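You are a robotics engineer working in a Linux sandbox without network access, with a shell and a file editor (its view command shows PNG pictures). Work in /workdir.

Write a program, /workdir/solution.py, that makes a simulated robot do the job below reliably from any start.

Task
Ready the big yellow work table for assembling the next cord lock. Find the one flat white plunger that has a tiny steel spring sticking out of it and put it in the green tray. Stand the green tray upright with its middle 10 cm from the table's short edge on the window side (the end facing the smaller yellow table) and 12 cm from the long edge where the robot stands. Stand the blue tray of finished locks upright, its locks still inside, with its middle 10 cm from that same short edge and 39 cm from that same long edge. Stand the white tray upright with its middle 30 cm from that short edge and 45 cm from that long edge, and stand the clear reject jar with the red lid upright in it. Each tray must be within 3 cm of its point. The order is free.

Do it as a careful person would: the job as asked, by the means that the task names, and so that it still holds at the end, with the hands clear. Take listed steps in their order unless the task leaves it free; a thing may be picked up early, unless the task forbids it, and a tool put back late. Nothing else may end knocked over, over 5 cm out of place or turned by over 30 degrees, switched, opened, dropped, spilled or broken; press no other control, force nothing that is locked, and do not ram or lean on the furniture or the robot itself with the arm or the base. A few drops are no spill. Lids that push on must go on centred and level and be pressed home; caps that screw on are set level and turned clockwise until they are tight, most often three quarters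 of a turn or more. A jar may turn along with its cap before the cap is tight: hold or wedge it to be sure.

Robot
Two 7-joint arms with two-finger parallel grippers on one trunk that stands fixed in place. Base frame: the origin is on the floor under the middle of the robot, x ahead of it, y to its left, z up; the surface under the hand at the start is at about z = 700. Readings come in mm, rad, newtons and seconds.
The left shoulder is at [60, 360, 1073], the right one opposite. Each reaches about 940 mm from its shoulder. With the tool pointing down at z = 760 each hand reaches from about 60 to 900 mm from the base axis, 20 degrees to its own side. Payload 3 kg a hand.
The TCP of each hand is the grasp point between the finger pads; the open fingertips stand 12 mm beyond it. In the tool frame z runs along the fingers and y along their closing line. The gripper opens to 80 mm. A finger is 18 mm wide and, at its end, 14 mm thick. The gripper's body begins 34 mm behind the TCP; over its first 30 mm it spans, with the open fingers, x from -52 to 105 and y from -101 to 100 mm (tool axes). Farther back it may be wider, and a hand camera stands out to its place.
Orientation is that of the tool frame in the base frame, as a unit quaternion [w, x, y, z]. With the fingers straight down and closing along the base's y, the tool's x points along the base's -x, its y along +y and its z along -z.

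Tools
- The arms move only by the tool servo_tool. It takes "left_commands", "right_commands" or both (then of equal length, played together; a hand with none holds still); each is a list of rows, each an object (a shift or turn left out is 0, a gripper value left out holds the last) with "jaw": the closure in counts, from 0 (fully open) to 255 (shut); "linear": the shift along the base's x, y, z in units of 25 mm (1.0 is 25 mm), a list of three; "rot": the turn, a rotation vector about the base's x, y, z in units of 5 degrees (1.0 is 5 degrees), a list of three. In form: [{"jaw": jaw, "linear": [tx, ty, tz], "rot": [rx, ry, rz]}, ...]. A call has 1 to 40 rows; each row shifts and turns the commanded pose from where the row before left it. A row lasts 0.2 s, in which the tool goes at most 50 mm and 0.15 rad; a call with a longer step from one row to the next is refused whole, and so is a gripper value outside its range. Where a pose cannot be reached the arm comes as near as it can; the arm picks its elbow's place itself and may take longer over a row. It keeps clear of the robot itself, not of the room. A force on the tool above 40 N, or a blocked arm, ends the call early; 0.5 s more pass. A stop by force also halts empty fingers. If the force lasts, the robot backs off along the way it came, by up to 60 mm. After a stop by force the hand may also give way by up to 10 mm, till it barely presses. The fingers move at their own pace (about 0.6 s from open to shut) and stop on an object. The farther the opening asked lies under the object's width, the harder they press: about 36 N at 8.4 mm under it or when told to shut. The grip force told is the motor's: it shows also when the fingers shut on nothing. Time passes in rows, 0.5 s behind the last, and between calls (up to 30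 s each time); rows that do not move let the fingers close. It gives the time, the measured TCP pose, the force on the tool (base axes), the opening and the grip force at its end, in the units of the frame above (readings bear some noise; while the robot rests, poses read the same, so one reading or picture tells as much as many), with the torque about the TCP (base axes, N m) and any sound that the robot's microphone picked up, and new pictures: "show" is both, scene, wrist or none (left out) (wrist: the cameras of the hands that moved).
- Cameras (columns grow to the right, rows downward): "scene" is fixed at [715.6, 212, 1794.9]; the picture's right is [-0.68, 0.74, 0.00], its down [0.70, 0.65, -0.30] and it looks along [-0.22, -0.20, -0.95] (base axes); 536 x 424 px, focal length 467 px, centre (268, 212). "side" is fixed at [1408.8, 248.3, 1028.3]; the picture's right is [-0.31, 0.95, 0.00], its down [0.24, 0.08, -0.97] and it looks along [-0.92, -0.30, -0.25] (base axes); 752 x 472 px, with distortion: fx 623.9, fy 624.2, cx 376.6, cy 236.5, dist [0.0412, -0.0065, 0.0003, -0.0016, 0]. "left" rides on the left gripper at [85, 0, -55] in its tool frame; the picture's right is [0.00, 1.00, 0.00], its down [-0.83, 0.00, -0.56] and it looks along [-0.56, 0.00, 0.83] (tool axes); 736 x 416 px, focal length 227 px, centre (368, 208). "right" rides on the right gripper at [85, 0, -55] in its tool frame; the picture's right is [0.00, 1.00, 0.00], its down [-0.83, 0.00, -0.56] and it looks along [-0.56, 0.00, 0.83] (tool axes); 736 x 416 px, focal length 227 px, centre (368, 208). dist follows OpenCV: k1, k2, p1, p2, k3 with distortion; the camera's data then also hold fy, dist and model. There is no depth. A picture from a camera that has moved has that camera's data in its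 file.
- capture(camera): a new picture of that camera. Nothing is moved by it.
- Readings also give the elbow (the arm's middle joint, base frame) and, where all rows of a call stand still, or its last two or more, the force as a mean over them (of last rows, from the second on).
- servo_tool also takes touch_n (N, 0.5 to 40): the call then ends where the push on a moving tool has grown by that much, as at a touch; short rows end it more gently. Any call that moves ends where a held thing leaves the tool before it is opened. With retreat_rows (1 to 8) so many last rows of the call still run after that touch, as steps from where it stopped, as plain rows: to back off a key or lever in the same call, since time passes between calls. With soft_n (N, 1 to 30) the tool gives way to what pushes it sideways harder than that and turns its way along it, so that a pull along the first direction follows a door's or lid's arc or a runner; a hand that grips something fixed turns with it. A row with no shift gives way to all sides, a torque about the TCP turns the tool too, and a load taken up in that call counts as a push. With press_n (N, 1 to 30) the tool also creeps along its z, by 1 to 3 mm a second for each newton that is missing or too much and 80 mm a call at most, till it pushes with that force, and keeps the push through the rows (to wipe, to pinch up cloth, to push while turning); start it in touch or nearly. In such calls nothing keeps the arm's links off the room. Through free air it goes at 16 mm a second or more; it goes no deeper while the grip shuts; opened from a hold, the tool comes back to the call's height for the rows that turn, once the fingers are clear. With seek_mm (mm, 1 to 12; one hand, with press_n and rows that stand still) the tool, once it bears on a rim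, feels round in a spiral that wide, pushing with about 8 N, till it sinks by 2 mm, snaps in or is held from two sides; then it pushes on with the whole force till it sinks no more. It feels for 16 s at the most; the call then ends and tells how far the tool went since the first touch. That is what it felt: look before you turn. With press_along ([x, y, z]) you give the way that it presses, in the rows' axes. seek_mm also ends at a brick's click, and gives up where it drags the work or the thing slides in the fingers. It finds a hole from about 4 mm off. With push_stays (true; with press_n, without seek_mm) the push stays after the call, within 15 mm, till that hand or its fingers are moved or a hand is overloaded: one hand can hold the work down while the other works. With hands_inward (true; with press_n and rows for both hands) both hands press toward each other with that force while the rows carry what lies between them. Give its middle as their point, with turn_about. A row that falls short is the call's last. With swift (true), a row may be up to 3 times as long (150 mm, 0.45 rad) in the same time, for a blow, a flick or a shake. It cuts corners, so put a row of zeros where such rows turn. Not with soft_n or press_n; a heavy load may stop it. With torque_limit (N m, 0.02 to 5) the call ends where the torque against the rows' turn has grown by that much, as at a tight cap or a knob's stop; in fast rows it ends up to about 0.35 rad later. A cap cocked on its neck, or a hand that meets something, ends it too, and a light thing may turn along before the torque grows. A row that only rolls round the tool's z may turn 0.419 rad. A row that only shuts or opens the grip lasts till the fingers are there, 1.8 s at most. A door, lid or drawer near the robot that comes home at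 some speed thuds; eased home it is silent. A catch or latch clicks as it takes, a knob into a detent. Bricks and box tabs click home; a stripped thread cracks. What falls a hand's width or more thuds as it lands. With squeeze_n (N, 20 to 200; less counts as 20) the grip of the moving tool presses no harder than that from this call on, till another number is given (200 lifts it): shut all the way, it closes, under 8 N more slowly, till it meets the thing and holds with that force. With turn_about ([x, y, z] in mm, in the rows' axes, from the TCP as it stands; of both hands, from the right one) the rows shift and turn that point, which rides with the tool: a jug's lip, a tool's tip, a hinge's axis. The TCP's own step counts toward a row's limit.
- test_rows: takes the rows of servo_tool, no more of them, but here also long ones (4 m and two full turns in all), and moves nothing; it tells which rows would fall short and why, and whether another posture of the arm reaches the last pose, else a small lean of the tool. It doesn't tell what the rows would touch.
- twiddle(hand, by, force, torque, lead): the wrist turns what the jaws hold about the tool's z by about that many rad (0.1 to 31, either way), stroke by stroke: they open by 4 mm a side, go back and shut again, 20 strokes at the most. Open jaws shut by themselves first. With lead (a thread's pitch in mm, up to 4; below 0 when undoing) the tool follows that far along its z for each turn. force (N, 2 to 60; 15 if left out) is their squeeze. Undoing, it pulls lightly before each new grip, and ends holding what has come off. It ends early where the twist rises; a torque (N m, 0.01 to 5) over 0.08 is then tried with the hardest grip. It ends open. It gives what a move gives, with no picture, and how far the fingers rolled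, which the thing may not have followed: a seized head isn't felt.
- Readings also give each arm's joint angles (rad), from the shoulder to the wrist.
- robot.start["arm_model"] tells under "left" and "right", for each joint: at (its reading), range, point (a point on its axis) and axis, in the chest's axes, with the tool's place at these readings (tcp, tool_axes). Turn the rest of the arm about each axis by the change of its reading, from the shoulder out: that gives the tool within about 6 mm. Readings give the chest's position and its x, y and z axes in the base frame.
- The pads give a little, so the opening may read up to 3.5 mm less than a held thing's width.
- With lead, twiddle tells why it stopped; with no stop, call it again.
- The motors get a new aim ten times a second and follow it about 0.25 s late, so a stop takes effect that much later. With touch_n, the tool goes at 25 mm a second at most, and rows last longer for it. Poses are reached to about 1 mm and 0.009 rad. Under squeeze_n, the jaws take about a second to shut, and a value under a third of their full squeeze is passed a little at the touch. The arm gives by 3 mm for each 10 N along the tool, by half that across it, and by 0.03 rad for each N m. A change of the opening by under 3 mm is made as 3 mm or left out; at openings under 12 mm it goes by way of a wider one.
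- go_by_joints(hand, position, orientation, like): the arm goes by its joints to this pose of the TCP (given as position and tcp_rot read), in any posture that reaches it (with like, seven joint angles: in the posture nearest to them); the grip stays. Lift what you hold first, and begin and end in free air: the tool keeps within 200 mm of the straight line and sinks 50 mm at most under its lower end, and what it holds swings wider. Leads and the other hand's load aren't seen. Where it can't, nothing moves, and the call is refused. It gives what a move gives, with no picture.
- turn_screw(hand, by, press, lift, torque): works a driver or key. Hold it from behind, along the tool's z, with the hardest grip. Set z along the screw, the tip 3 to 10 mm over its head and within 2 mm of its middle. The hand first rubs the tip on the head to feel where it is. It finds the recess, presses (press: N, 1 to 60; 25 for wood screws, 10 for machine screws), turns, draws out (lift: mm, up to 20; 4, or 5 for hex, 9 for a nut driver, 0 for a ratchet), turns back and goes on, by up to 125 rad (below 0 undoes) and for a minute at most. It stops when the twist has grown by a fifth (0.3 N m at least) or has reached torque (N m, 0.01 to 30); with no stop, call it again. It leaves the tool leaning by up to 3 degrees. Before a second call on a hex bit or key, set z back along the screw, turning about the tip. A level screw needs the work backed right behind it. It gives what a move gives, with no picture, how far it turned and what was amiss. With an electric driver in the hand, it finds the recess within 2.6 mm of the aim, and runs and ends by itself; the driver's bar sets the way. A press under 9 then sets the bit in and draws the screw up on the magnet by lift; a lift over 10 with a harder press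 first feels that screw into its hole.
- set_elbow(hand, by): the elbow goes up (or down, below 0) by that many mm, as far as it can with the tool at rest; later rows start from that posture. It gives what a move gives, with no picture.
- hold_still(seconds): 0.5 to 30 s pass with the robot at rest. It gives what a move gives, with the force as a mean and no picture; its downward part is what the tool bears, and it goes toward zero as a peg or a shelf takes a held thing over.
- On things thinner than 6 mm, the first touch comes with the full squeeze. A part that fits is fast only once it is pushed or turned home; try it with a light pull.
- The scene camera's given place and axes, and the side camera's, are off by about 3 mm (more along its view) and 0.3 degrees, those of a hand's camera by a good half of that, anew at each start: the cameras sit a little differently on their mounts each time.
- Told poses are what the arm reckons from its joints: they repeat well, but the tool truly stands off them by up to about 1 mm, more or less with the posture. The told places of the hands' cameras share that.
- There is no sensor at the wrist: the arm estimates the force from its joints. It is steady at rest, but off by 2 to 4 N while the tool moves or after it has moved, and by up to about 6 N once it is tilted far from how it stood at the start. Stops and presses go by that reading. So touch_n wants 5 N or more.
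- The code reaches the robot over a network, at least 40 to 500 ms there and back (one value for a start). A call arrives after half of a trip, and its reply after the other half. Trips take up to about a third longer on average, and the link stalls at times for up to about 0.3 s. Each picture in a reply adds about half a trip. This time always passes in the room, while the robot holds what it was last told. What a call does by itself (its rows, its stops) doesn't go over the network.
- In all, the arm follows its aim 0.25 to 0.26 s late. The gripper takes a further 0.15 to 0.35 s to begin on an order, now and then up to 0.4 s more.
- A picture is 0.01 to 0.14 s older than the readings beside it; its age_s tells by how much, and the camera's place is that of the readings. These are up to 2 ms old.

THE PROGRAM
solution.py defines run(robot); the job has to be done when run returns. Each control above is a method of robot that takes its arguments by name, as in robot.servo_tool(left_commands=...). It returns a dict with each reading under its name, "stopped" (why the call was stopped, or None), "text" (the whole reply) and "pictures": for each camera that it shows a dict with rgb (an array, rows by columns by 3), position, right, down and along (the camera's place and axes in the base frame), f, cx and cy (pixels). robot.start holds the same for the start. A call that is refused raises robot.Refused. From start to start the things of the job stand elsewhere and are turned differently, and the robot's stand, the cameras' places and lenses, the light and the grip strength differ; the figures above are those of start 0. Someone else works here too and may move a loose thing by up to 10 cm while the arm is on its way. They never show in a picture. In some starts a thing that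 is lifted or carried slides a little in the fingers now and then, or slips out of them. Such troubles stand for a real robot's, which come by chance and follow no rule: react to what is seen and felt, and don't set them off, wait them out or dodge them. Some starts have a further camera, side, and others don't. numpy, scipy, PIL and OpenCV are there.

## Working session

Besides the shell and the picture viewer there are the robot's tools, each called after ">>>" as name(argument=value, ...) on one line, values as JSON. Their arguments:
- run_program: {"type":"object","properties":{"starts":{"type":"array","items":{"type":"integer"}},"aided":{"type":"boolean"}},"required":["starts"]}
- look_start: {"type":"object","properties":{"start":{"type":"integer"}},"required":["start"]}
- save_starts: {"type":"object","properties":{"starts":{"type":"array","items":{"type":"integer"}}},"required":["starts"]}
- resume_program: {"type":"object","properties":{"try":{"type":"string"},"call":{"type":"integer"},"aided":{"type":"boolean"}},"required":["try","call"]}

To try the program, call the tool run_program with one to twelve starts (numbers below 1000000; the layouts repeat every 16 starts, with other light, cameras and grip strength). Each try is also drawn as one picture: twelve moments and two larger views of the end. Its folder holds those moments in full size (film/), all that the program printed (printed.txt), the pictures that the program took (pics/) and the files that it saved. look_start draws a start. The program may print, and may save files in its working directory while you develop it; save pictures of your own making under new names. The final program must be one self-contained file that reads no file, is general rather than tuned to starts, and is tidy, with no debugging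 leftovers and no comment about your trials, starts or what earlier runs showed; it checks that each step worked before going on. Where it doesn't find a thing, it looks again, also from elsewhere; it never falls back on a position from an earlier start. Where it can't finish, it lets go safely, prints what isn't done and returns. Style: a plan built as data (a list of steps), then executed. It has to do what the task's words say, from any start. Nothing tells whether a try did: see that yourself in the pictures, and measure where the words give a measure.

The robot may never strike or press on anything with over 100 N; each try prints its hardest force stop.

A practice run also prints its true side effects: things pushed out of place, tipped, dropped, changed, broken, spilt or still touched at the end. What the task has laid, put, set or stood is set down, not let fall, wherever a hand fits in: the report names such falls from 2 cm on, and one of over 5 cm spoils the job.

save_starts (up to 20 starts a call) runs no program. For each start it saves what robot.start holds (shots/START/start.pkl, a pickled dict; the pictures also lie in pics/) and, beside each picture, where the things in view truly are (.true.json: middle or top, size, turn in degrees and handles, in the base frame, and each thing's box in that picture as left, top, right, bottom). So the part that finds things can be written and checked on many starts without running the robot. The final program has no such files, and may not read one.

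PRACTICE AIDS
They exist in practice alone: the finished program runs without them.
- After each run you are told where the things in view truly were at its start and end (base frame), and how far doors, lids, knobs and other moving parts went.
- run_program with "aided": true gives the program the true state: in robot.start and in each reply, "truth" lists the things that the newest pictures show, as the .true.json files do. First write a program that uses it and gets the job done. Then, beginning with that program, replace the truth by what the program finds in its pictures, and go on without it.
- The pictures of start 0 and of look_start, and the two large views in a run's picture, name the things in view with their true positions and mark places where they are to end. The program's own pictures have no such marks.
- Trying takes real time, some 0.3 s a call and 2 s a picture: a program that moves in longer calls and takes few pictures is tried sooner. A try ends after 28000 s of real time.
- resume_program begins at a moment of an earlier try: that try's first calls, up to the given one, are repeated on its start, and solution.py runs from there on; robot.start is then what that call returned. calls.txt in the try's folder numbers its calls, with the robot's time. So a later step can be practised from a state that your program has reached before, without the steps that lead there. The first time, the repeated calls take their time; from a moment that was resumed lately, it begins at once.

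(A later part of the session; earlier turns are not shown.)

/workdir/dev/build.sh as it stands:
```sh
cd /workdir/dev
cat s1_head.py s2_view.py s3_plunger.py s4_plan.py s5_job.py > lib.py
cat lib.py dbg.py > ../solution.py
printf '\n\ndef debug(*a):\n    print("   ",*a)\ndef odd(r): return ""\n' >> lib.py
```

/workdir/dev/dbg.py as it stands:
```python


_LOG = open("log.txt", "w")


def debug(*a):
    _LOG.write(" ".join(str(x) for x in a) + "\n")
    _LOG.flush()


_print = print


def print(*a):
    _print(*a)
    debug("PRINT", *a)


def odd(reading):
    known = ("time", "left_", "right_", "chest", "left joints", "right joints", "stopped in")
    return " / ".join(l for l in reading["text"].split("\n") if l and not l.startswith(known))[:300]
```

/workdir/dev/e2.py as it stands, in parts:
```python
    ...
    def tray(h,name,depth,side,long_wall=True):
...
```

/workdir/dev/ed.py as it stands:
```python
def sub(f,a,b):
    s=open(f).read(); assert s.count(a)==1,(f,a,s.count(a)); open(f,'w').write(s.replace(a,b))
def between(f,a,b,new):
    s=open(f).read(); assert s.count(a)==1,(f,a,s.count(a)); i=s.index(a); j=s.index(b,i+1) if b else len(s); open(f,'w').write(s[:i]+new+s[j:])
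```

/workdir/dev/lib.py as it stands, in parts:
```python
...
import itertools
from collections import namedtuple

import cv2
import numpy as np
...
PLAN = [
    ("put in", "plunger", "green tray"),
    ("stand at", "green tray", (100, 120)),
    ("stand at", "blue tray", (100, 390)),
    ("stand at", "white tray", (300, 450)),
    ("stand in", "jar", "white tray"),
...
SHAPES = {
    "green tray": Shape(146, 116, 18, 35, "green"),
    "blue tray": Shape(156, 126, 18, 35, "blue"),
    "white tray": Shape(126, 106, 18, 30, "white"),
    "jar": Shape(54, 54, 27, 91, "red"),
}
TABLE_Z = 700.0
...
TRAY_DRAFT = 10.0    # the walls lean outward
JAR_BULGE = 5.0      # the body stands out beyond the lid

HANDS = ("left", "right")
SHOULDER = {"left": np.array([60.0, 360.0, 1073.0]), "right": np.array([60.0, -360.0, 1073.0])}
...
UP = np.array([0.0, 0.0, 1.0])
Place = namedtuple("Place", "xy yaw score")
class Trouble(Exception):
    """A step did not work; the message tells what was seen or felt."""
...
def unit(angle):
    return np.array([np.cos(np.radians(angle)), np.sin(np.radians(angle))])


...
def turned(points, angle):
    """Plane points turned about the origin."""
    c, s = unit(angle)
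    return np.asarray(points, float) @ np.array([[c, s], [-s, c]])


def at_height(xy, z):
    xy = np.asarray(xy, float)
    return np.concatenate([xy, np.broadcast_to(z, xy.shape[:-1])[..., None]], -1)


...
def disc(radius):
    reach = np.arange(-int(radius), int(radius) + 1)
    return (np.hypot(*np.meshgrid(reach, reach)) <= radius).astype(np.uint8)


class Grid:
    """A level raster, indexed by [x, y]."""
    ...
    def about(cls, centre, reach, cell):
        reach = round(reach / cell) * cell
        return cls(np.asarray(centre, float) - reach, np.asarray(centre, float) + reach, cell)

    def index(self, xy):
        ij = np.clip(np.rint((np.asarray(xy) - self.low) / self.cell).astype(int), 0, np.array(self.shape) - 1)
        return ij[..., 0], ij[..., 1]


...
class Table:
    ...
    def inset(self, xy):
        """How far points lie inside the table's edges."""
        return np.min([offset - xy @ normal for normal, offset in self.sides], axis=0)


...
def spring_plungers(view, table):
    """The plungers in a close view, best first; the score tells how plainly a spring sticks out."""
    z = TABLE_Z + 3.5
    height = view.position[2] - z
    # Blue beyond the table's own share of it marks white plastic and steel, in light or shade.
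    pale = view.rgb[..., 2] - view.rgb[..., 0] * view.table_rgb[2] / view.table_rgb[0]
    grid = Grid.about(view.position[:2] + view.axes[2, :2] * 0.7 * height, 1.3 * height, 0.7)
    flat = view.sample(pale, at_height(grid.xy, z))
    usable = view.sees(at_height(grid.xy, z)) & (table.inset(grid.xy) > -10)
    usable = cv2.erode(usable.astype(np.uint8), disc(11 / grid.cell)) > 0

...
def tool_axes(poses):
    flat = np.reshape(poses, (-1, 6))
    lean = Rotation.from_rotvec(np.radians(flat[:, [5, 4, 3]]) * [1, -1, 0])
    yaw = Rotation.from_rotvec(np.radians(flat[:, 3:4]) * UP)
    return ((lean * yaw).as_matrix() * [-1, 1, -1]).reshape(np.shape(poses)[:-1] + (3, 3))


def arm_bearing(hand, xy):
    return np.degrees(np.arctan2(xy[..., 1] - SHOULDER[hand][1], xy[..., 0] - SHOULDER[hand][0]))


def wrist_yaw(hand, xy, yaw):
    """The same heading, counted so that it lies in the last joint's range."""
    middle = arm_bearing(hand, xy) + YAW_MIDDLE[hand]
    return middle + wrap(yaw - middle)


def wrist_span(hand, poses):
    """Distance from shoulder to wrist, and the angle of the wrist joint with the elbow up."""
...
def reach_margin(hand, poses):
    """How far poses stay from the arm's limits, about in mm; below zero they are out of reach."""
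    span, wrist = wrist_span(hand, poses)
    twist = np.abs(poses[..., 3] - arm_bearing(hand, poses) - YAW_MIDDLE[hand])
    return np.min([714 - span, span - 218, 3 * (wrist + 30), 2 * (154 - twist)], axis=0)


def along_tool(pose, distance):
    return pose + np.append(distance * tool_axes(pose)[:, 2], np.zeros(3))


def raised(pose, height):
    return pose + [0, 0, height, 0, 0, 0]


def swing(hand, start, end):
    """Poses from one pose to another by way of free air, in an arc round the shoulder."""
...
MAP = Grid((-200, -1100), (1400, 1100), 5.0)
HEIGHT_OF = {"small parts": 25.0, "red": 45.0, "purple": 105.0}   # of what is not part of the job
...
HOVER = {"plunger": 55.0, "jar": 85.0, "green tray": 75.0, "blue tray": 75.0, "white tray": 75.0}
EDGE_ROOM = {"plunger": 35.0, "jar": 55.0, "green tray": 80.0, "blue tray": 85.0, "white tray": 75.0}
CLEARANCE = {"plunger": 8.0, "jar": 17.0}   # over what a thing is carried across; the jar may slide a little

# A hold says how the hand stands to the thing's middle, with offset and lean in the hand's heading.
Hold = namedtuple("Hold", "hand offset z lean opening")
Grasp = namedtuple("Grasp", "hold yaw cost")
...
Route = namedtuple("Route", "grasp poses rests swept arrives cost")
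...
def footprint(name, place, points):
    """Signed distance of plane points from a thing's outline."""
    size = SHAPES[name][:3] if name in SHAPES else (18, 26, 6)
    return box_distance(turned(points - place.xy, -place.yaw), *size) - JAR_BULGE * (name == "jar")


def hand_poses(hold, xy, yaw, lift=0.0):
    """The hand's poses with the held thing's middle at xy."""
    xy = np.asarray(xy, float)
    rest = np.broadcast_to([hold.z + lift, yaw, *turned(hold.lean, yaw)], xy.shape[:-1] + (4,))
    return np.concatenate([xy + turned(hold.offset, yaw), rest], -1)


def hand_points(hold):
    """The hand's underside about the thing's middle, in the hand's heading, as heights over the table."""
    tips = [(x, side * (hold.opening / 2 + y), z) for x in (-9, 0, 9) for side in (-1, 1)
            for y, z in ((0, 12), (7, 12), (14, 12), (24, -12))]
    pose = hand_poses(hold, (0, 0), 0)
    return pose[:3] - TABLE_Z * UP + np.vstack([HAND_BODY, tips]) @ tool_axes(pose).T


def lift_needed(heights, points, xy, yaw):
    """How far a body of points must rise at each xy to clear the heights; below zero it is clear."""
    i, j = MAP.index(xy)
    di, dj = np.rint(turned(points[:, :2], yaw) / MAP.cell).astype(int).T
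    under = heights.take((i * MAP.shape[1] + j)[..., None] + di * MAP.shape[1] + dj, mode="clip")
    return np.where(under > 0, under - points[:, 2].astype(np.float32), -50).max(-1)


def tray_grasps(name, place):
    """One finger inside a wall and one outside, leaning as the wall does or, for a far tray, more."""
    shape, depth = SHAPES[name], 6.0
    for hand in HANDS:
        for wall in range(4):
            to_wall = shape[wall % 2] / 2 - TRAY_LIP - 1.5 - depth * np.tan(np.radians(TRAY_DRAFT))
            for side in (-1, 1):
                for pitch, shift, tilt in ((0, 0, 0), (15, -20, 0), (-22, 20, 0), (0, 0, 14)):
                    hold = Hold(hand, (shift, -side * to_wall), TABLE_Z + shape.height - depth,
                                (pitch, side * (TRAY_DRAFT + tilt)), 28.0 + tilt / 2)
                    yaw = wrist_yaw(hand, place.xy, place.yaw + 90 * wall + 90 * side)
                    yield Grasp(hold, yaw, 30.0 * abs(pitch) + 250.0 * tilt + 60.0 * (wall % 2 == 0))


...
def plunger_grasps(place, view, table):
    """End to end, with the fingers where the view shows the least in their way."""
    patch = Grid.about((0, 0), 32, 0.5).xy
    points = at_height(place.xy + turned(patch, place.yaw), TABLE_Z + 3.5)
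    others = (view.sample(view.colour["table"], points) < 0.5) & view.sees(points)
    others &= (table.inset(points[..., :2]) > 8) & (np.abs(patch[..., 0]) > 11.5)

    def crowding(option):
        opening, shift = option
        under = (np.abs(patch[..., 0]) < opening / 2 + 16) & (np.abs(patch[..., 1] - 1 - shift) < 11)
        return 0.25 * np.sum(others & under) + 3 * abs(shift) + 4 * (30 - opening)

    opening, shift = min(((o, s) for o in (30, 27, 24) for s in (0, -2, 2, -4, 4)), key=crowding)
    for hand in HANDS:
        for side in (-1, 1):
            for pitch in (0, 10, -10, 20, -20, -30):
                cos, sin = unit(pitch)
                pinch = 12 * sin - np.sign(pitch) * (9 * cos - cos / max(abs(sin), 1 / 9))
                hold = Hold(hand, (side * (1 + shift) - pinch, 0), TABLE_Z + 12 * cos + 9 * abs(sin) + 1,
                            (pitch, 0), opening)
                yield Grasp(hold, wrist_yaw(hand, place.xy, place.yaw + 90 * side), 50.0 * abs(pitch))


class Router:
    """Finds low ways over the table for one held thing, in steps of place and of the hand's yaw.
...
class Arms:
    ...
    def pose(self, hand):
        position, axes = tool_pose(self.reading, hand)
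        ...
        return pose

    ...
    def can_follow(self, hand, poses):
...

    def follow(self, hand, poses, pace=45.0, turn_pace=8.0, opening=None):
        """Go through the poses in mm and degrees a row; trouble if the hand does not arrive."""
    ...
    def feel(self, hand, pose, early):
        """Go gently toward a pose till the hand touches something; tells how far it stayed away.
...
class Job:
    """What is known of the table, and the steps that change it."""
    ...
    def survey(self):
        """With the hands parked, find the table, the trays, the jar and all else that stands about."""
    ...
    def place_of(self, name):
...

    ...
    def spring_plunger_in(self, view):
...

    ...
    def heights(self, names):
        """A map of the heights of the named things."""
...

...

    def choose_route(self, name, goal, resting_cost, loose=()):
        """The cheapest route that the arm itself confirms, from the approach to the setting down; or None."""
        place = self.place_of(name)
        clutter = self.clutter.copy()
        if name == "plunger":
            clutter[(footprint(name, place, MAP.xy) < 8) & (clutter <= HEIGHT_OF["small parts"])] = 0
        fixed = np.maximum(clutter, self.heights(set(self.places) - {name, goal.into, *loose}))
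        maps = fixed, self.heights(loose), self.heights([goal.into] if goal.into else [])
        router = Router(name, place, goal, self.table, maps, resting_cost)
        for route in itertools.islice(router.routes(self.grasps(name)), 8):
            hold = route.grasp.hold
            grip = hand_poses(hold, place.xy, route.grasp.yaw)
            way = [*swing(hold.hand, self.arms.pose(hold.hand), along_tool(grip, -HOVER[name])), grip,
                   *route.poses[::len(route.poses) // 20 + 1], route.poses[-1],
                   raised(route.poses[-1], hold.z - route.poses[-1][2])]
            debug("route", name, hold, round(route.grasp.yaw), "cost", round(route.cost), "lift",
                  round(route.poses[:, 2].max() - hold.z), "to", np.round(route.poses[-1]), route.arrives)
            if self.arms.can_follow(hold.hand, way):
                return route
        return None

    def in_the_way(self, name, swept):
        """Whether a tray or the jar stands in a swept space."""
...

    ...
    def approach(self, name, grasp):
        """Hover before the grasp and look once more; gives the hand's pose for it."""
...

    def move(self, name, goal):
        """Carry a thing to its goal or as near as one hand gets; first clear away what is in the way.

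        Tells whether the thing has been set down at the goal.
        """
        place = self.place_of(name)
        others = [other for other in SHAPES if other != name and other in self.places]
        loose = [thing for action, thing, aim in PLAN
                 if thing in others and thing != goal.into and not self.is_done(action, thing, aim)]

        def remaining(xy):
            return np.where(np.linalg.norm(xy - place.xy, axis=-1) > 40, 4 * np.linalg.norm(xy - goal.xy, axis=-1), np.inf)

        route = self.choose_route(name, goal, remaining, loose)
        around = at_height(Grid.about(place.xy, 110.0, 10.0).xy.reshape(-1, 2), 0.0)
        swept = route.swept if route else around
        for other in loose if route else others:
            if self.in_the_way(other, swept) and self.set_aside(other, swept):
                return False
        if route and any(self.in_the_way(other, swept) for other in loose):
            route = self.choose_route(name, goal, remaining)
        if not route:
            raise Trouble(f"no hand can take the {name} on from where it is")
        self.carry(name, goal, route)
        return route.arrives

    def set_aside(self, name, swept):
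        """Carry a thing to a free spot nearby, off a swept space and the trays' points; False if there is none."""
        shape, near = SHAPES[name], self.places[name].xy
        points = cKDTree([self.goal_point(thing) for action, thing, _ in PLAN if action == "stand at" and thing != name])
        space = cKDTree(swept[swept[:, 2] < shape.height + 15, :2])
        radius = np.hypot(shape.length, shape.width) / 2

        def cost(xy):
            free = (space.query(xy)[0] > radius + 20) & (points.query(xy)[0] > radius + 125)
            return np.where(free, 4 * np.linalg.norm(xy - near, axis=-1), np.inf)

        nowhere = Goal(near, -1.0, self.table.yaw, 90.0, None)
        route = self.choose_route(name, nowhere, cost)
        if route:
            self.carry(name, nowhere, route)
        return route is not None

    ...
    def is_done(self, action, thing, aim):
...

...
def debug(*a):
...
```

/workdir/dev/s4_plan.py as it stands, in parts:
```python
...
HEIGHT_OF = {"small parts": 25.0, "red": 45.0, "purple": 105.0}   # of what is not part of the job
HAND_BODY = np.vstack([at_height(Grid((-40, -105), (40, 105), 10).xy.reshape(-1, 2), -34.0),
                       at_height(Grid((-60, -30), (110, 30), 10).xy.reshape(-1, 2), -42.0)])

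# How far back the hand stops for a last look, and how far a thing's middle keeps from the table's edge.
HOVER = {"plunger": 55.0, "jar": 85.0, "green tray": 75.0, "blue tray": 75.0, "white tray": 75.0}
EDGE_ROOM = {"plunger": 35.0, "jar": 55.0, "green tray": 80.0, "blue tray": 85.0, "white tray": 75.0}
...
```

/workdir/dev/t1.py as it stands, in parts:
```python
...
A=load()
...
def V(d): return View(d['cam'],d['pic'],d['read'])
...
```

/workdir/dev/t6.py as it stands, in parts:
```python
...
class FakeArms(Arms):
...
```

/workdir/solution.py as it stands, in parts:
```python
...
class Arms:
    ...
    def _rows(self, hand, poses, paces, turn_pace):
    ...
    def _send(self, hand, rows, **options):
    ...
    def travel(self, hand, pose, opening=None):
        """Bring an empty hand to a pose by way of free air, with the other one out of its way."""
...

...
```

```bash
cd /workdir/dev; cat ed.py
cat > e20.py <<'E'
from ed import *
import re
def rep(f,a,b):
    s=open(f).read(); assert s.count(a)==1,(f,a,s.count(a)); open(f,'w').write(s.replace(a,b))
rep('s4_plan.py','''    """One finger inside a wall and one outside, leaning as the wall does or, for a far tray, more."""''','''    """One finger inside a wall and one outside, leaning as the wall does."""''')
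rep('s4_plan.py','''                for pitch, shift, tilt in ((0, 0, 0), (15, -20, 0), (-22, 20, 0), (0, 0, 14)):
                    hold = Hold(hand, (shift, -side * to_wall), TABLE_Z + shape.height - depth,
                                (pitch, side * (TRAY_DRAFT + tilt)), 28.0 + tilt / 2)
                    yaw = wrist_yaw(hand, place.xy, place.yaw + 90 * wall + 90 * side)
                    yield Grasp(hold, yaw, 30.0 * abs(pitch) + 250.0 * tilt + 60.0 * (wall % 2 == 0))
''','''                for pitch, shift in ((0, 0), (15, -20), (-22, 20)):
                    hold = Hold(hand, (shift, -side * to_wall), TABLE_Z + shape.height - depth,
                                (pitch, side * TRAY_DRAFT), 28.0)
                    yaw = wrist_yaw(hand, place.xy, place.yaw + 90 * wall + 90 * side)
                    yield Grasp(hold, yaw, 30.0 * abs(pitch) + 60.0 * (wall % 2 == 0))
''')
s=open('s4_plan.py').read().rstrip('\n')+'''


def arm_points(hand, pose):
    """The underside of wrist and forearm, which come low when the hand leans far out."""
    along = tool_axes(pose)[:, 2]
    flange = pose[:3] - 207 * along
    aside = np.cross(along, np.cross(SHOULDER[hand] - flange, along))
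    wrist = flange + 88 * aside / np.linalg.norm(aside)
    palm = pose[:3] + at_height(Grid((-40, -100), (40, 100), 20).xy.reshape(-1, 2), -85.0) @ tool_axes(pose).T
    spine = np.vstack([np.linspace(pose[:3] - 130 * along, flange, 3), np.linspace(wrist, SHOULDER[hand], 15)[:8]])
    ring = Grid.about((0, 0), 100, 20.0).xy.reshape(-1, 2)
    ring = ring[np.linalg.norm(ring, axis=1) <= 100]
    belly = at_height(ring, -65 * np.sqrt(1 - np.sum(ring ** 2, axis=1) / 110 ** 2))
    return np.vstack([palm, (spine[:, None] + belly).reshape(-1, 3)]) - TABLE_Z * UP


def fingertip_hold(name, place, hand, yaw, tilt, side, way):
    """One tip of the open hand on the plunger's top, or behind a tray's rim on the side toward `way`; or None."""
    lean = (-tilt, -3.0 * side)
    axes = tool_axes(np.array([0, 0, 0, 0, *lean]))
    tip = axes @ [-9.0, 47.0 * side, 12.0]
    if name == "plunger":
        return Hold(hand, tuple(-tip[:2]), TABLE_Z + PLUNGER_HEIGHT - tip[2], lean, 80.0)
    depth = 10.0
    finger = np.array([(x, y, z) for x in (-9, 9) for y in (40, 57) for z in range(12, -25, -4)])
    fingers = [(finger * [1, sign, 1]) @ axes.T - tip for sign in (side, -side)]
    inner, outer = (turned(points[points[:, 2] < depth + 4, :2], yaw) for points in fingers)
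    for distance in np.arange(70.0, 0.0, -2.0):
        spot = place.xy + distance * unit(way)
        if footprint(name, place, spot + inner).max() < -8 and footprint(name, place, spot + outer).min() > 5:
            offset = distance * unit(way - yaw) - tip[:2]
            return Hold(hand, tuple(offset), TABLE_Z + SHAPES[name].height - depth - tip[2], lean, 80.0)
    return None


def drag_routes(name, place, table, fixed, loose):
    """Straight ways to draw a far thing nearer, cheapest first: one fingertip gets farther than a grasp."""
    hand = min(HANDS, key=lambda hand: np.linalg.norm(place.xy - SHOULDER[hand][:2]))
    outward = arm_bearing(hand, place.xy)
    fixed, loose = (cv2.dilate(heights.astype(np.float32), disc(1)) for heights in (fixed, loose))
    patch = Grid.about((0, 0), 100, 5.0).xy.reshape(-1, 2)
    thing = at_height(patch[footprint(name, place, place.xy + patch) < (3 if name == "plunger" else 12)], 0.0)
    routes = []
    for tilt, askew, side, veer in itertools.product((25, 35, 45), (0, -18, 18, -35, 35), (-1, 1), range(-60, 61, 15)):
        yaw, way = wrist_yaw(hand, place.xy, outward + 180 + askew), outward + 180 + veer
        hold = fingertip_hold(name, place, hand, yaw, tilt, side, way)
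        places = place.xy + np.arange(0, 150, 10.0)[:, None] * unit(way)
        poses = hold and hand_poses(hold, places, yaw)
        if not hold or reach_margin(hand, poses).min() < 0:
            continue
        fingers = hand_points(hold)
        load = np.vstack([thing, at_height(turned(fingers[:, :2], yaw), fingers[:, 2]),
                          arm_points(hand, poses[0]) - at_height(place.xy, 0.0)])
        free = (lift_needed(fixed, load, places, 0.0) < 0) & (table.inset(places) > min(table.inset(place.xy), 60) - 1)
        too_far = np.maximum(np.linalg.norm(places - SHOULDER[hand][:2], axis=1) - EASY_REACH[name], 0)
        hindered = np.maximum.accumulate(lift_needed(loose, load, places, 0.0) >= 0)
        cost = np.where(np.minimum.accumulate(free) & (too_far < too_far[0] - 20),
                        20 * too_far + 1500 * hindered + np.linalg.norm(places - place.xy, axis=1), np.inf)
        last = np.argmin(cost)
        if np.isfinite(cost[last]):
            swept = (at_height(places[:last + 1], 0.0)[:, None] + load).reshape(-1, 3)
            strain = max(8 - reach_margin(hand, poses[0]), 0)
            routes.append(Route(Grasp(hold, yaw, 0.0), poses[[0, last]], None, swept, False,
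                                cost[last] + 10 * tilt + 2 * abs(askew) + 3 * abs(veer) + 40 * strain))
    return sorted(routes, key=lambda route: route.cost)


'''
open('s4_plan.py','w').write(s)
rep('s4_plan.py','''the jar may slide a little
''','''the jar may slide a little
EASY_REACH = {"plunger": 790.0, "green tray": 820.0, "blue tray": 820.0, "white tray": 820.0}   # from a shoulder
''')
rep('s1_head.py','''JAR_BULGE = 5.0      # the body stands out beyond the lid
''','''JAR_BULGE = 5.0      # the body stands out beyond the lid
PLUNGER_HEIGHT = 3.5
''')
rep('s3_plunger.py','z = TABLE_Z + 3.5','z = TABLE_Z + PLUNGER_HEIGHT')
rep('s4_plan.py','place.yaw), TABLE_Z + 3.5)','place.yaw), TABLE_Z + PLUNGER_HEIGHT)')

s=open('s5_job.py').read()
a=s.index('    def choose_route('); b=s.index('        router = Router(')
s=s[:a]+'''    def obstacles(self, name, loose, receiver=None):
        """Maps of the heights round a thing: of what stays, of the loose things and of the receiving tray."""
        clutter = self.clutter.copy()
        if name == "plunger":
            clutter[(footprint(name, self.places[name], MAP.xy) < 8) & (clutter <= HEIGHT_OF["small parts"])] = 0
        fixed = np.maximum(clutter, self.heights(set(self.places) - {name, receiver, *loose}))
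        return fixed, self.heights(loose), self.heights([receiver] if receiver else [])

    def choose_drag(self, name, loose):
        """The cheapest way to draw a far thing nearer that the arm itself confirms; or None."""
        if name not in EASY_REACH:
            return None
        for route in drag_routes(name, self.places[name], self.table, *self.obstacles(name, loose)[:2])[:8]:
            hand = route.grasp.hold.hand
            way = [*swing(hand, self.arms.pose(hand), along_tool(route.poses[0], -HOVER[name])), *route.poses]
            debug("drag", name, route.grasp.hold, "cost", round(route.cost), np.round(route.poses).tolist())
            if self.arms.can_follow(hand, way):
                return route
        return None

    def choose_route(self, name, goal, resting_cost, loose=()):
        """The cheapest route that the arm itself confirms, from the approach to the setting down; or None."""
        place = self.place_of(name)
        maps = self.obstacles(name, loose, goal.into)
'''+s[b:]
a=s.index('    def move(self'); b=s.index('    def set_aside(')
s=s[:a]+'''    def drag(self, name, route):
        """Lay a fingertip on the plunger or behind a tray's rim, and draw the thing along the table."""
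        hold, hand = route.grasp.hold, route.grasp.hold.hand
        self.fresh = False
        self.approach(name, route.grasp)
        start = hand_poses(hold, self.places[name].xy, route.grasp.yaw)
        shift = route.poses[1] - route.poses[0]
        if name == "plunger":
            self.plunger_hint = self.places.pop(name).xy
        try:
            self.arms.follow(hand, [along_tool(start, -30.0)], 15.0)
            if name == "plunger":
                self.arms.follow(hand, [raised(start, 12.0)], 8.0)
                landed = 2.0 < self.arms.feel(hand, raised(start, -7.0), 10.0) < 10.0
            else:
                landed = self.arms.feel(hand, start, 3.0) < 3.0
            if not landed:
                raise Trouble(f"the fingertip did not land on the {name} as it should")
            self.arms.follow(hand, [self.arms.pose(hand) + shift], 6.0)
            if name == "plunger":
                self.plunger_hint = self.plunger_hint + shift[:2]
        finally:
            self.arms.follow(hand, [raised(self.arms.pose(hand), 35.0)], 8.0)

    def move(self, name, goal):
        """Take a thing to its goal or as near as one hand gets; first clear away what is in the way.

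        Tells whether the thing has been set down at the goal.
        """
        place = self.place_of(name)
        others = [other for other in SHAPES if other != name and other in self.places]
        loose = [thing for action, thing, aim in PLAN
                 if thing in others and thing != goal.into and not self.is_done(action, thing, aim)]

        def remaining(xy):
            left = np.linalg.norm(xy - goal.xy, axis=-1)
            return np.where(left < np.linalg.norm(place.xy - goal.xy) - 40, 4 * left, np.inf)

        for choose, act in ((partial(self.choose_route, name, goal, remaining), partial(self.carry, name, goal)),
                            (partial(self.choose_drag, name), partial(self.drag, name))):
            route = choose(loose)
            blockers = [other for other in loose if route and self.in_the_way(other, route.swept)]
            if any(self.set_aside(other, route.swept) for other in blockers):
                return False
            if blockers:
                route = choose(())
            if route:
                act(route)
                return route.arrives
        around = at_height(Grid.about(place.xy, 110.0, 10.0).xy.reshape(-1, 2), 0.0)
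        if any(self.set_aside(other, around) for other in others if self.in_the_way(other, around)):
            return False
        raise Trouble(f"no hand can take the {name} on from where it is")

'''+s[b:]
open('s5_job.py','w').write(s)
rep('s1_head.py','from collections import namedtuple\n','from collections import namedtuple\nfrom functools import partial\n')
E
python3 e20.py && sh build.sh && cat > t15.py <<'E'
from t1 import *
import lib,sys
exec(open('t6.py').read().split("PL=")[0].split("import lib,sys")[1])
def job(n):
    class R: start={}
    j=Job(R); j.arms=FakeArms(A[n]); j.survey(); return j
j=job(104); v=V([d for d in A[104]['D'] if d['tag']=='p200'][0]); j.places['plunger']=j.spring_plunger_in(v); j.plunger_view=v
t0=time.time(); print(j.places['plunger'])
R=drag_routes('plunger',j.places['plunger'],j.table,*j.obstacles('plunger',['blue tray','white tray','jar'])[:2]); print(len(R),time.time()-t0)
for r in R[:5]: print(np.round(r.poses).tolist(),r.grasp.hold.lean,round(r.cost),reach_margin('right',r.poses[0]).round(1))
lib.debug=lambda *a:None
j=job(107)
for Rr in (880,900,920,935,950,965):
  out=[]
  for yaw in range(15,195,30):
    j.places['white tray']=Place(SHOULDER['right'][:2]+Rr*unit(15.5),yaw,1)
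    t0=time.time(); R=drag_routes('white tray',j.places['white tray'],j.table,*j.obstacles('white tray',['jar'])[:2])
    out.append(f"{len(R)}"+(f" t{-R[0].grasp.hold.lean[0]} c{R[0].cost:.0f}" if R else ''))
  print(Rr,' | '.join(out),f'{time.time()-t0:.1f}s')
E
OMP_NUM_THREADS=1 python3 t15.py
```

```text
def sub(f,a,b):
    s=open(f).read(); assert s.count(a)==1,(f,a,s.count(a)); open(f,'w').write(s.replace(a,b))
def between(f,a,b,new):
    s=open(f).read(); assert s.count(a)==1,(f,a,s.count(a)); i=s.index(a); j=s.index(b,i+1) if b else len(s); open(f,'w').write(s[:i]+new+s[j:])
    survey {'green tray': ([561.0, -315.0], 90), 'blue tray': ([689.0, 146.0], 172), 'white tray': ([302.0, -200.0], 15), 'jar': ([500.0, 175.0], 0)}
    plungers [([939.3, -284.7], 194, 0.5)]
Place(xy=array([ 939.34844251, -284.72804657]), yaw=np.float64(193.63898253117293), score=0.4985513985157013)
0 0.08590507507324219
880 134 t25 c310 | 125 t25 c310 | 120 t25 c310 | 131 t25 c310 | 125 t25 c310 | 132 t25 c310 0.3s
900 93 t25 c366 | 83 t25 c366 | 76 t35 c435 | 84 t35 c470 | 79 t25 c421 | 89 t25 c366 0.2s
920 32 t35 c741 | 29 t35 c541 | 21 t45 c1134 | 19 t45 c950 | 24 t35 c662 | 33 t35 c741 0.2s
935 2 t45 c2543 | 5 t45 c1353 | 4 t45 c2348 | 0 | 2 t45 c1276 | 5 t45 c1990 0.2s
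950 0 | 0 | 0 | 0 | 0 | 0 0.2s
965 0 | 0 | 0 | 0 | 0 | 0 0.2s
```

```bash
cd /workdir/dev; cat > t16.py <<'E'
exec(open('t15.py').read().split("t0=time.time(); print")[0])
p=j.places['plunger']; hand='right'; out=arm_bearing(hand,p.xy)
fixed,loose,_=j.obstacles('plunger',['blue tray','white tray','jar'])
for tilt in (35,40,45,50):
  for askew in (-45,-35,-18,18):
    side=-1 if askew<0 else 1
    yaw=wrist_yaw(hand,p.xy,out+180+askew); h=fingertip_hold('plunger',p,hand,yaw,tilt,side,0); pose=hand_poses(h,p.xy,yaw)
    f=hand_points(h); arm=arm_points(hand,pose)
    print(tilt,askew,np.round(pose,1),'span',np.round(wrist_span(hand,pose),1),'m',reach_margin(hand,pose).round(1),'hand low',np.sort(f[:-24,2])[0].round(1),'lift',lift_needed(fixed,f,p.xy,yaw).round(1),'arm',arm[:,2].min().round(1),lift_needed(fixed,arm-at_height(p.xy,0.),p.xy,0).round(1))
im=cv2.applyColorMap(np.clip(np.maximum(fixed,loose)*2.4,0,255).astype(np.uint8),cv2.COLORMAP_HOT); im[j.table.inset(MAP.xy)<0]=(60,40,40)
i,k=MAP.index(p.xy); im[i,k]=(0,255,0)
cv2.imwrite('v.png',cv2.resize(im[130:250,100:240],None,fx=5,fy=5,interpolation=cv2.INTER_NEAREST))
E
OMP_NUM_THREADS=1 python3 t16.py
```

```text
    survey {'green tray': ([561.0, -315.0], 90), 'blue tray': ([689.0, 146.0], 172), 'white tray': ([302.0, -200.0], 15), 'jar': ([500.0, 175.0], 0)}
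    plungers [([939.3, -284.7], 194, 0.5)]
35 -45 [ 909.4 -319.9  720.8  139.9   24.8  -24.8] span [722.5  43.3] m -8.5 hand low 19.3 lift 3.8 arm 62.1 -37.5
35 -35 [ 916.  -324.6  720.8  149.9   28.8  -20.2] span [718.6  34.3] m -4.6 hand low 19.3 lift 3.8 arm 62.1 -38.2
35 -18 [ 928.6 -329.7  720.8  166.9   33.4  -10.9] span [720.5  28. ] m -6.5 hand low 19.3 lift 5.2 arm 62.1 -37.1
35 18 [ 921.2 -242.3  720.8  202.9   31.1   16.4] span [720.5  28. ] m -6.5 hand low 19.3 lift 15.2 arm 62.1 -27.3
40 -45 [ 908.3 -319.   720.7  139.9   28.7  -28.1] span [717.3  36.6] m -3.3 hand low 12.9 lift 10.2 arm 55.1 -30.5
40 -35 [ 914.8 -323.9  720.7  149.9   33.1  -22.7] span [712.8  25.9] m 1.2 hand low 12.9 lift 10.2 arm 55.1 -30.1
40 -18 [ 927.3 -329.4  720.7  166.9   38.3  -12. ] span [715.   16.6] m -1.0 hand low 12.9 lift 11.7 arm 55.1 -30.1
40 18 [ 919.9 -242.8  720.7  202.9   35.7   18.3] span [715.   16.6] m -1.0 hand low 12.9 lift 19.9 arm 55.1 -19.9
45 -45 [ 907.3 -318.1  720.5  139.9   32.5  -31.3] span [713.2  31.5] m 0.8 hand low 6.4 lift 16.7 arm 47.3 -22.7
45 -35 [ 913.5 -323.2  720.5  149.9   37.4  -25.2] span [708.3  20.4] m 5.7 hand low 6.4 lift 17.2 arm 47.3 -22.7
45 -18 [ 925.9 -329.   720.5  166.9   43.1  -13.1] span [711.4   9.1] m 2.6 hand low 6.4 lift 18.2 arm 47.3 -22.3
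45 18 [ 918.6 -243.3  720.5  202.9   40.3   20.3] span [711.4   9.1] m 2.6 hand low 6.4 lift 24.7 arm 47.3 -22.3
50 -45 [ 906.2 -317.2  720.2  139.9   36.3  -34.5] span [710.1  28.3] m 3.9 hand low -0.1 lift 23.3 arm 38.7 -4.2
50 -35 [ 912.4 -322.5  720.2  149.9   41.7  -27.7] span [704.8  16.3] m 9.2 hand low -0.1 lift 23.7 arm 38.7 -13.7
50 -18 [ 924.6 -328.7  720.2  166.9   48.   -14.3] span [709.4   3.1] m 4.6 hand low -0.1 lift 24.7 arm 38.7 -13.7
50 18 [ 917.3 -243.9  720.2  202.9   44.9   22.2] span [709.4   3.1] m 4.6 hand low -0.1 lift 29.7 arm 38.7 -14.7
```

View /workdir/dev/v.png

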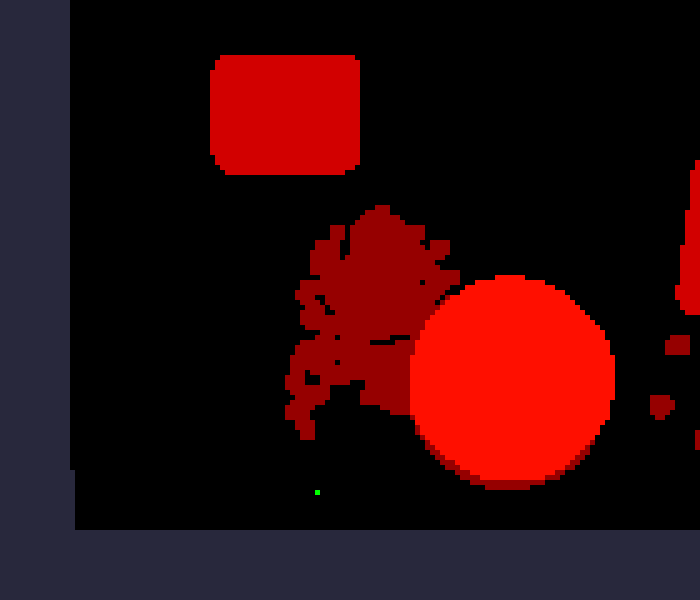

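```bash
cd /workdir/dev; cat > x3.py <<'E'


def run(robot):
    job = Job(robot); job.survey(); A = job.arms
    for tilt in (40, 50, 58, 66, 75):
        pose = np.array([720., -400, 790, -90, 0, tilt])
        if not A.can_follow("right", [*swing("right", A.pose("right"), pose), raised(pose, -70)]):
            print(tilt, "no"); continue
        A.travel("right", pose, 80.0)
        low = 700 + max(9 * np.sin(np.radians(tilt)) + 12 * np.cos(np.radians(tilt)), 52 * np.sin(np.radians(tilt)) - 34 * np.cos(np.radians(tilt)))
        A.follow("right", [raised(pose, low + 8 - 790)], 15.0)
        rows = A._rows("right", [raised(pose, 708 - 790)], 1.5, 2.0)
        A._send("right", rows[:40], touch_n=6.0)
        p = A.pose("right"); t = np.radians(np.hypot(*p[4:]))
        print(tilt, np.round(p, 1), "finger", round(9 * np.sin(t) + 12 * np.cos(t), 1), "x32", round(32 * np.sin(t) - 34 * np.cos(t), 1), "x52", round(52 * np.sin(t) - 34 * np.cos(t), 1), A.reading["stopped"], A.reading["right_contact_force"], A.reading["right_moment"])
        if tilt == 58: robot.capture(camera="side")
        A.follow("right", [pose], 20.0)
E
sh build.sh; cat ../solution.py x3.py > ../s.tmp; mv ../s.tmp ../solution.py
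```

```text
(no output)
```

>>> run_program(starts=[8])

```text
start 8: the program ran to its end; ended at 50 s after 31 calls; force stops 0; side effects: none; picture: runs/015_start8/film.png
truly, at the start (base frame, mm): cord lock plunger with a spring on it middle [939.0, -284.0, 702.0], turned -165.0 degrees; pass tray top [561.0, -315.0, 704.0], turned 90.0 degrees; green parts tray middle [561.0, -315.0, 717.0], turned 90.0 degrees; assembly spot top [890.0, -350.0, 700.0], turned 90.0 degrees; blue parts tray middle [692.0, 142.0, 717.0], turned -7.0 degrees; yellow work table top [550.0, -130.0, 700.0], turned 90.0 degrees; white parts tray middle [303.0, -202.0, 715.0], turned 15.0 degrees; reject jar middle [503.0, 173.0, 744.0], turned 102.0 degrees; reject tray top [303.0, -202.0, 704.0], turned 15.0 degrees; jar lid middle [503.0, 173.0, 784.0], turned 102.0 degrees; finished cord lock middle [651.0, 130.0, 708.0], turned -82.0 degrees; cord lock button middle [652.0, 171.0, 708.0], slid to -0.0 (shut 0.0, open 3.0); finished cord lock middle [689.0, 123.0, 708.0], turned -81.0 degrees; finished cord lock middle [658.0, 171.0, 708.0], turned 92.0 degrees; tissue pack middle [290.0, -400.0, 737.0]; kitchen scale tare button middle [534.0, 255.0, 719.0], slid to -0.0 (shut 0.0, open 2.0)
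truly, at the end (base frame, mm): cord lock plunger with a spring on it middle [939.0, -284.0, 702.0], turned -165.0 degrees; pass tray top [561.0, -315.0, 704.0], turned 90.0 degrees; green parts tray middle [561.0, -315.0, 717.0], turned 90.0 degrees; assembly spot top [890.0, -350.0, 700.0], turned 90.0 degrees; blue parts tray middle [692.0, 142.0, 717.0], turned -7.0 degrees; yellow work table top [550.0, -130.0, 700.0], turned 90.0 degrees; white parts tray middle [303.0, -202.0, 715.0], turned 15.0 degrees; reject jar middle [503.0, 173.0, 744.0], turned 102.0 degrees; reject tray top [303.0, -202.0, 704.0], turned 15.0 degrees; cord lock housing middle [735.0, -304.0, 704.0], turned 140.0 degrees; cord lock housing middle [758.0, -299.0, 704.0], turned -31.0 degrees; cord lock housing middle [711.0, -290.0, 704.0], turned -108.0 degrees; cord lock housing middle [695.0, -285.0, 704.0], turned -105.0 degrees; cord lock plunger middle [792.0, -309.0, 702.0], turned -82.0 degrees; cord lock housing middle [733.0, -278.0, 704.0], turned 32.0 degrees; cord lock plunger middle [806.0, -311.0, 702.0], turned -86.0 degrees
truly, parts that move: cord lock button slides from 0 (shut) to 3 (open) mm: -0 at the start, -0 to -0 on the way, -0 at the end; kitchen scale tare button slides from 0 (shut) to 2 (open) mm: -0 at the start, -0 to -0 on the way, -0 at the end
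40 [ 7.202e+02 -3.999e+02  7.158e+02 -9.010e+01  1.000e-01  3.990e+01] finger 15.0 x32 -5.5 x52 7.3 stopped in row 8 (right hand): the force on the tool changed by as much as was asked; the commanded pose now lies on the row's line, as far along as the tool got [0.9, 0.6, -0.3] [-0.01, 0.02, 0.29]
50 [ 7.203e+02 -4.008e+02  7.158e+02 -9.000e+01 -2.000e-01  4.990e+01] finger 14.6 x32 2.6 x52 17.8 stopped in row 10 (right hand): the force on the tool changed by as much as was asked; the commanded pose now lies on the row's line, as far along as the tool got [0.7, -0.6, -1.1] [0.28, 0.13, 0.19]
58 [ 7.201e+02 -4.011e+02  7.210e+02 -9.020e+01 -2.000e-01  5.780e+01] finger 14.0 x32 8.9 x52 25.9 stopped in row 12 (right hand): the force on the tool changed by as much as was asked; the commanded pose now lies on the row's line, as far along as the tool got [0.8, -0.5, -0.9] [0.14, 0.02, 0.06]
66 [ 7.193e+02 -3.997e+02  7.299e+02 -9.010e+01  1.000e-01  6.560e+01] finger 13.2 x32 15.1 x52 33.3 stopped in row 11 (right hand): the force on the tool changed by as much as was asked; the commanded pose now lies on the row's line, as far along as the tool got [0.0, 1.0, -1.8] [0.37, 0.24, 0.05]
75 [ 719.5 -399.9  739.6  -90.     0.    74.9] finger 11.8 x32 22.1 x52 41.4 stopped in row 9 (right hand): the force on the tool changed by as much as was asked; the commanded pose now lies on the row's line, as far along as the tool got [-0.6, -0.1, -1.6] [0.43, -0.05, 0.04]
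```

```bash
cd /workdir/dev; cat > e21.py <<'E'
from ed import *
between('s4_plan.py','HAND_BODY = ','\n# How far back','''HAND_BODY = np.vstack([at_height(Grid((-35, -105), (35, 105), 10).xy.reshape(-1, 2), -34.0),
                       at_height(Grid((-52, -30), (108, 30), 10).xy.reshape(-1, 2), -45.0)])
''')
sub('s4_plan.py','itertools.product((25, 35, 45), (0, -18, 18, -35, 35), (-1, 1), range(-60, 61, 15))','itertools.product((25, 33, 40, 50), (0, -18, 18, -35, 35), (-1, 1), range(-60, 61, 10))')
sub('s4_plan.py','np.arange(0, 150, 10.0)','np.arange(0, 200, 10.0)')
sub('s4_plan.py','reach_margin(hand, poses).min() < 0:\n            continue\n        fingers = hand_points(hold)','reach_margin(hand, poses).min() < -2:\n            continue\n        fingers = hand_points(hold)')
sub('s4_plan.py','lift_needed(fixed, load, places, 0.0) < 0)','lift_needed(fixed, load, places, 0.0) < 5)')
sub('s4_plan.py','"plunger": 790.0, "green tray": 820.0','"plunger": 765.0, "green tray": 820.0')
E
python3 e21.py && sh build.sh && OMP_NUM_THREADS=1 python3 t15.py
```

```text
    survey {'green tray': ([561.0, -315.0], 90), 'blue tray': ([689.0, 146.0], 172), 'white tray': ([302.0, -200.0], 15), 'jar': ([500.0, 175.0], 0)}
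    plungers [([939.3, -284.7], 194, 0.5)]
Place(xy=array([ 939.34844251, -284.72804657]), yaw=np.float64(193.63898253117293), score=0.4985513985157013)
23 0.16057777404785156
[[915.0, -324.0, 721.0, 150.0, 33.0, -23.0], [851.0, -387.0, 721.0, 150.0, 33.0, -23.0]] (-40, 3.0) 1966 1.2
[[927.0, -329.0, 721.0, 167.0, 38.0, -12.0], [878.0, -379.0, 721.0, 167.0, 38.0, -12.0]] (-40, 3.0) 2291 -1.0
[[915.0, -324.0, 721.0, 150.0, 33.0, -23.0], [874.0, -352.0, 721.0, 150.0, 33.0, -23.0]] (-40, 3.0) 2376 1.2
[[915.0, -324.0, 721.0, 150.0, 33.0, -23.0], [869.0, -303.0, 721.0, 150.0, 33.0, -23.0]] (-40, 3.0) 2376 1.2
[[915.0, -324.0, 721.0, 150.0, 33.0, -23.0], [875.0, -320.0, 721.0, 150.0, 33.0, -23.0]] (-40, 3.0) 2377 1.2
880 258 t25 c310 | 231 t25 c310 | 215 t25 c310 | 230 t25 c310 | 222 t25 c310 | 243 t25 c310 0.6s
900 187 t25 c366 | 158 t25 c366 | 149 t33 c448 | 163 t33 c449 | 157 t25 c406 | 166 t25 c366 0.5s
920 74 t40 c583 | 61 t33 c506 | 50 t40 c852 | 53 t40 c954 | 53 t40 c583 | 67 t40 c576 0.4s
935 8 t50 c1818 | 15 t40 c717 | 8 t50 c2315 | 0 | 9 t40 c1005 | 18 t40 c1266 0.4s
950 0 | 0 | 0 | 0 | 0 | 0 0.3s
965 0 | 0 | 0 | 0 | 0 | 0 0.3s
```

```bash
cd /workdir/dev; cat > t16.py <<'E'
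exec(open('t15.py').read().split("t0=time.time(); print")[0])
p=j.places['plunger']; hand='right'; out=arm_bearing(hand,p.xy)
fixed,loose,_=j.obstacles('plunger',['blue tray','white tray','jar']); fixed=cv2.dilate(fixed.astype(np.float32),disc(1))
yaw=wrist_yaw(hand,p.xy,out+180-35); h=fingertip_hold('plunger',p,hand,yaw,40,-1,0)
for veer in (40,50,60):
    pl=p.xy+np.arange(0,200,10.)[:,None]*unit(out+180+veer); poses=hand_poses(h,pl,yaw); f=hand_points(h)
    print(veer,reach_margin(hand,poses).round()); print(lift_needed(fixed,f,pl,yaw).round()); print(lift_needed(fixed,arm_points(hand,poses[0])-at_height(p.xy,0.),pl,0).round()); print(fixed[MAP.index(pl)], j.table.inset(pl).round())
E
OMP_NUM_THREADS=1 python3 t16.py
```

```text
    survey {'green tray': ([561.0, -315.0], 90), 'blue tray': ([689.0, 146.0], 172), 'white tray': ([302.0, -200.0], 15), 'jar': ([500.0, 175.0], 0)}
    plungers [([939.3, -284.7], 194, 0.5)]
40 [ 1.  9. 16. 23. 30. 37. 44. 51. 58. 65. 71. 78. 85. 88. 83. 79. 75. 71.
 67. 63.]
[  3.   4.   5.   5.   5.   5.   5.   5.   4.   5.   5.   6.   6.   6.
   6.   6. -50. -50. -50. -50.]
[-30. -30. -30. -30. -30. -30. -30. -30. -31. -30. -30. -30. -30. -30.
 -30. -30. -50. -50. -50. -50.]
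[0. 0. 0. 0. 0. 0. 0. 0. 0. 0. 0. 0. 0. 0. 0. 0. 0. 0. 0. 0.] [ 39.  46.  53.  60.  67.  74.  82.  89.  96. 103. 110. 117. 124. 131.
 138. 140. 133. 126. 119. 112.]
50 [ 1.  7. 13. 19. 25. 31. 37. 43. 48. 54. 59. 64. 69. 74. 79. 84. 83. 79.
 76. 72.]
[  3.   4.   4.   5.   5.   5.   5.   5.   5.   6.   6.   6.   6.   6.
 -50. -50. -50. -50. -50. -50.]
[-30. -30. -30. -30. -30. -30. -31. -31. -31. -30. -30. -30. -30. -30.
 -30. -30. -50. -50. -50. -50.]
[0. 0. 0. 0. 0. 0. 0. 0. 0. 0. 0. 0. 0. 0. 0. 0. 0. 0. 0. 0.] [ 39.  45.  50.  56.  62.  68.  74.  79.  85.  91.  97. 102. 108. 114.
 120. 123. 115. 106.  98.  90.]
60 [ 1.  6. 11. 15. 20. 24. 29. 33. 37. 41. 45. 48. 52. 55. 59. 62. 65. 68.
 71. 74.]
[  3.   4.   4.   5.   5.   5.   4.   5.   5.   6.   6. -50. -50. -50.
 -50. -50. -50. -50. -50. -50.]
[-30. -30. -30. -30. -30. -30. -31. -32. -31. -31. -30. -30. -30. -30.
 -30. -50. -50. -50. -50. -50.]
[0. 0. 0. 0. 0. 0. 0. 0. 0. 0. 0. 0. 0. 0. 0. 0. 0. 0. 0. 0.] [ 39.  43.  47.  52.  56.  60.  65.  69.  73.  77.  82.  86.  90.  94.
  99. 103. 101.  92.  82.  73.]
```

```bash
cd /workdir/dev; cat > e22.py <<'E'
from ed import *
sub('s4_plan.py','lift_needed(fixed, load, places, 0.0) < 5)','lift_needed(fixed, load, places, 0.0) < 0)')
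sub('s4_plan.py','lean = (-tilt, -3.0 * side)','lean = (-tilt, -2.0 * side)')
sub('s4_plan.py','''    fixed, loose = (cv2.dilate(heights.astype(np.float32), disc(1)) for heights in (fixed, loose))
''','''    fixed = np.where(fixed > HEIGHT_OF["small parts"], fixed, 0.75 * fixed)   # the palm may pass close over these
    fixed, loose = (cv2.dilate(heights.astype(np.float32), disc(1)) for heights in (fixed, loose))
''')
sub('s4_plan.py','''        poses = hold and hand_poses(hold, places, yaw)
        if not hold or reach_margin(hand, poses).min() < -2:
            continue
''','''        poses = hold and hand_poses(hold, places, yaw)
        if not hold or reach_margin(hand, poses[0]) < -2:
            continue
''')
sub('s4_plan.py','''        free = (lift_needed(fixed, load, places, 0.0) < 0) & (table.inset(places) > min(table.inset(place.xy), 60) - 1)
''','''        free = (lift_needed(fixed, load, places, 0.0) < 0) & (reach_margin(hand, poses) >= -2)
        free &= table.inset(places) > min(table.inset(place.xy), EDGE_ROOM[name]) - 1
''')
E
python3 e22.py && sh build.sh && OMP_NUM_THREADS=1 python3 t15.py
```

```text
    survey {'green tray': ([561.0, -315.0], 90), 'blue tray': ([689.0, 146.0], 172), 'white tray': ([302.0, -200.0], 15), 'jar': ([500.0, 175.0], 0)}
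    plungers [([939.3, -284.7], 194, 0.5)]
Place(xy=array([ 939.34844251, -284.72804657]), yaw=np.float64(193.63898253117293), score=0.4985513985157013)
23 0.1658613681793213
[[915.0, -324.0, 720.0, 150.0, 34.0, -22.0], [794.0, -444.0, 720.0, 150.0, 34.0, -22.0]] (-40, 2.0) 1001 2.0
[[927.0, -330.0, 720.0, 167.0, 39.0, -11.0], [807.0, -450.0, 720.0, 167.0, 39.0, -11.0]] (-40, 2.0) 1091 -1.1
[[915.0, -324.0, 720.0, 150.0, 34.0, -22.0], [806.0, -480.0, 720.0, 150.0, 34.0, -22.0]] (-40, 2.0) 1236 2.0
[[927.0, -330.0, 720.0, 167.0, 39.0, -11.0], [818.0, -485.0, 720.0, 167.0, 39.0, -11.0]] (-40, 2.0) 1325 -1.1
[[915.0, -324.0, 720.0, 150.0, 34.0, -22.0], [834.0, -496.0, 720.0, 150.0, 34.0, -22.0]] (-40, 2.0) 1872 2.0
880 306 t25 c310 | 272 t25 c310 | 259 t25 c310 | 274 t25 c310 | 265 t25 c310 | 288 t25 c310 0.7s
900 228 t25 c366 | 197 t25 c366 | 185 t25 c446 | 198 t33 c447 | 189 t25 c406 | 200 t25 c366 0.6s
920 94 t40 c585 | 82 t33 c506 | 63 t40 c853 | 65 t40 c890 | 61 t40 c585 | 84 t40 c576 0.4s
935 8 t50 c1791 | 18 t40 c719 | 11 t50 c2300 | 0 | 10 t40 c1007 | 21 t40 c1266 0.4s
950 0 | 0 | 0 | 0 | 0 | 1 t50 c2638 0.3s
965 0 | 0 | 0 | 0 | 0 | 0 0.3s
```

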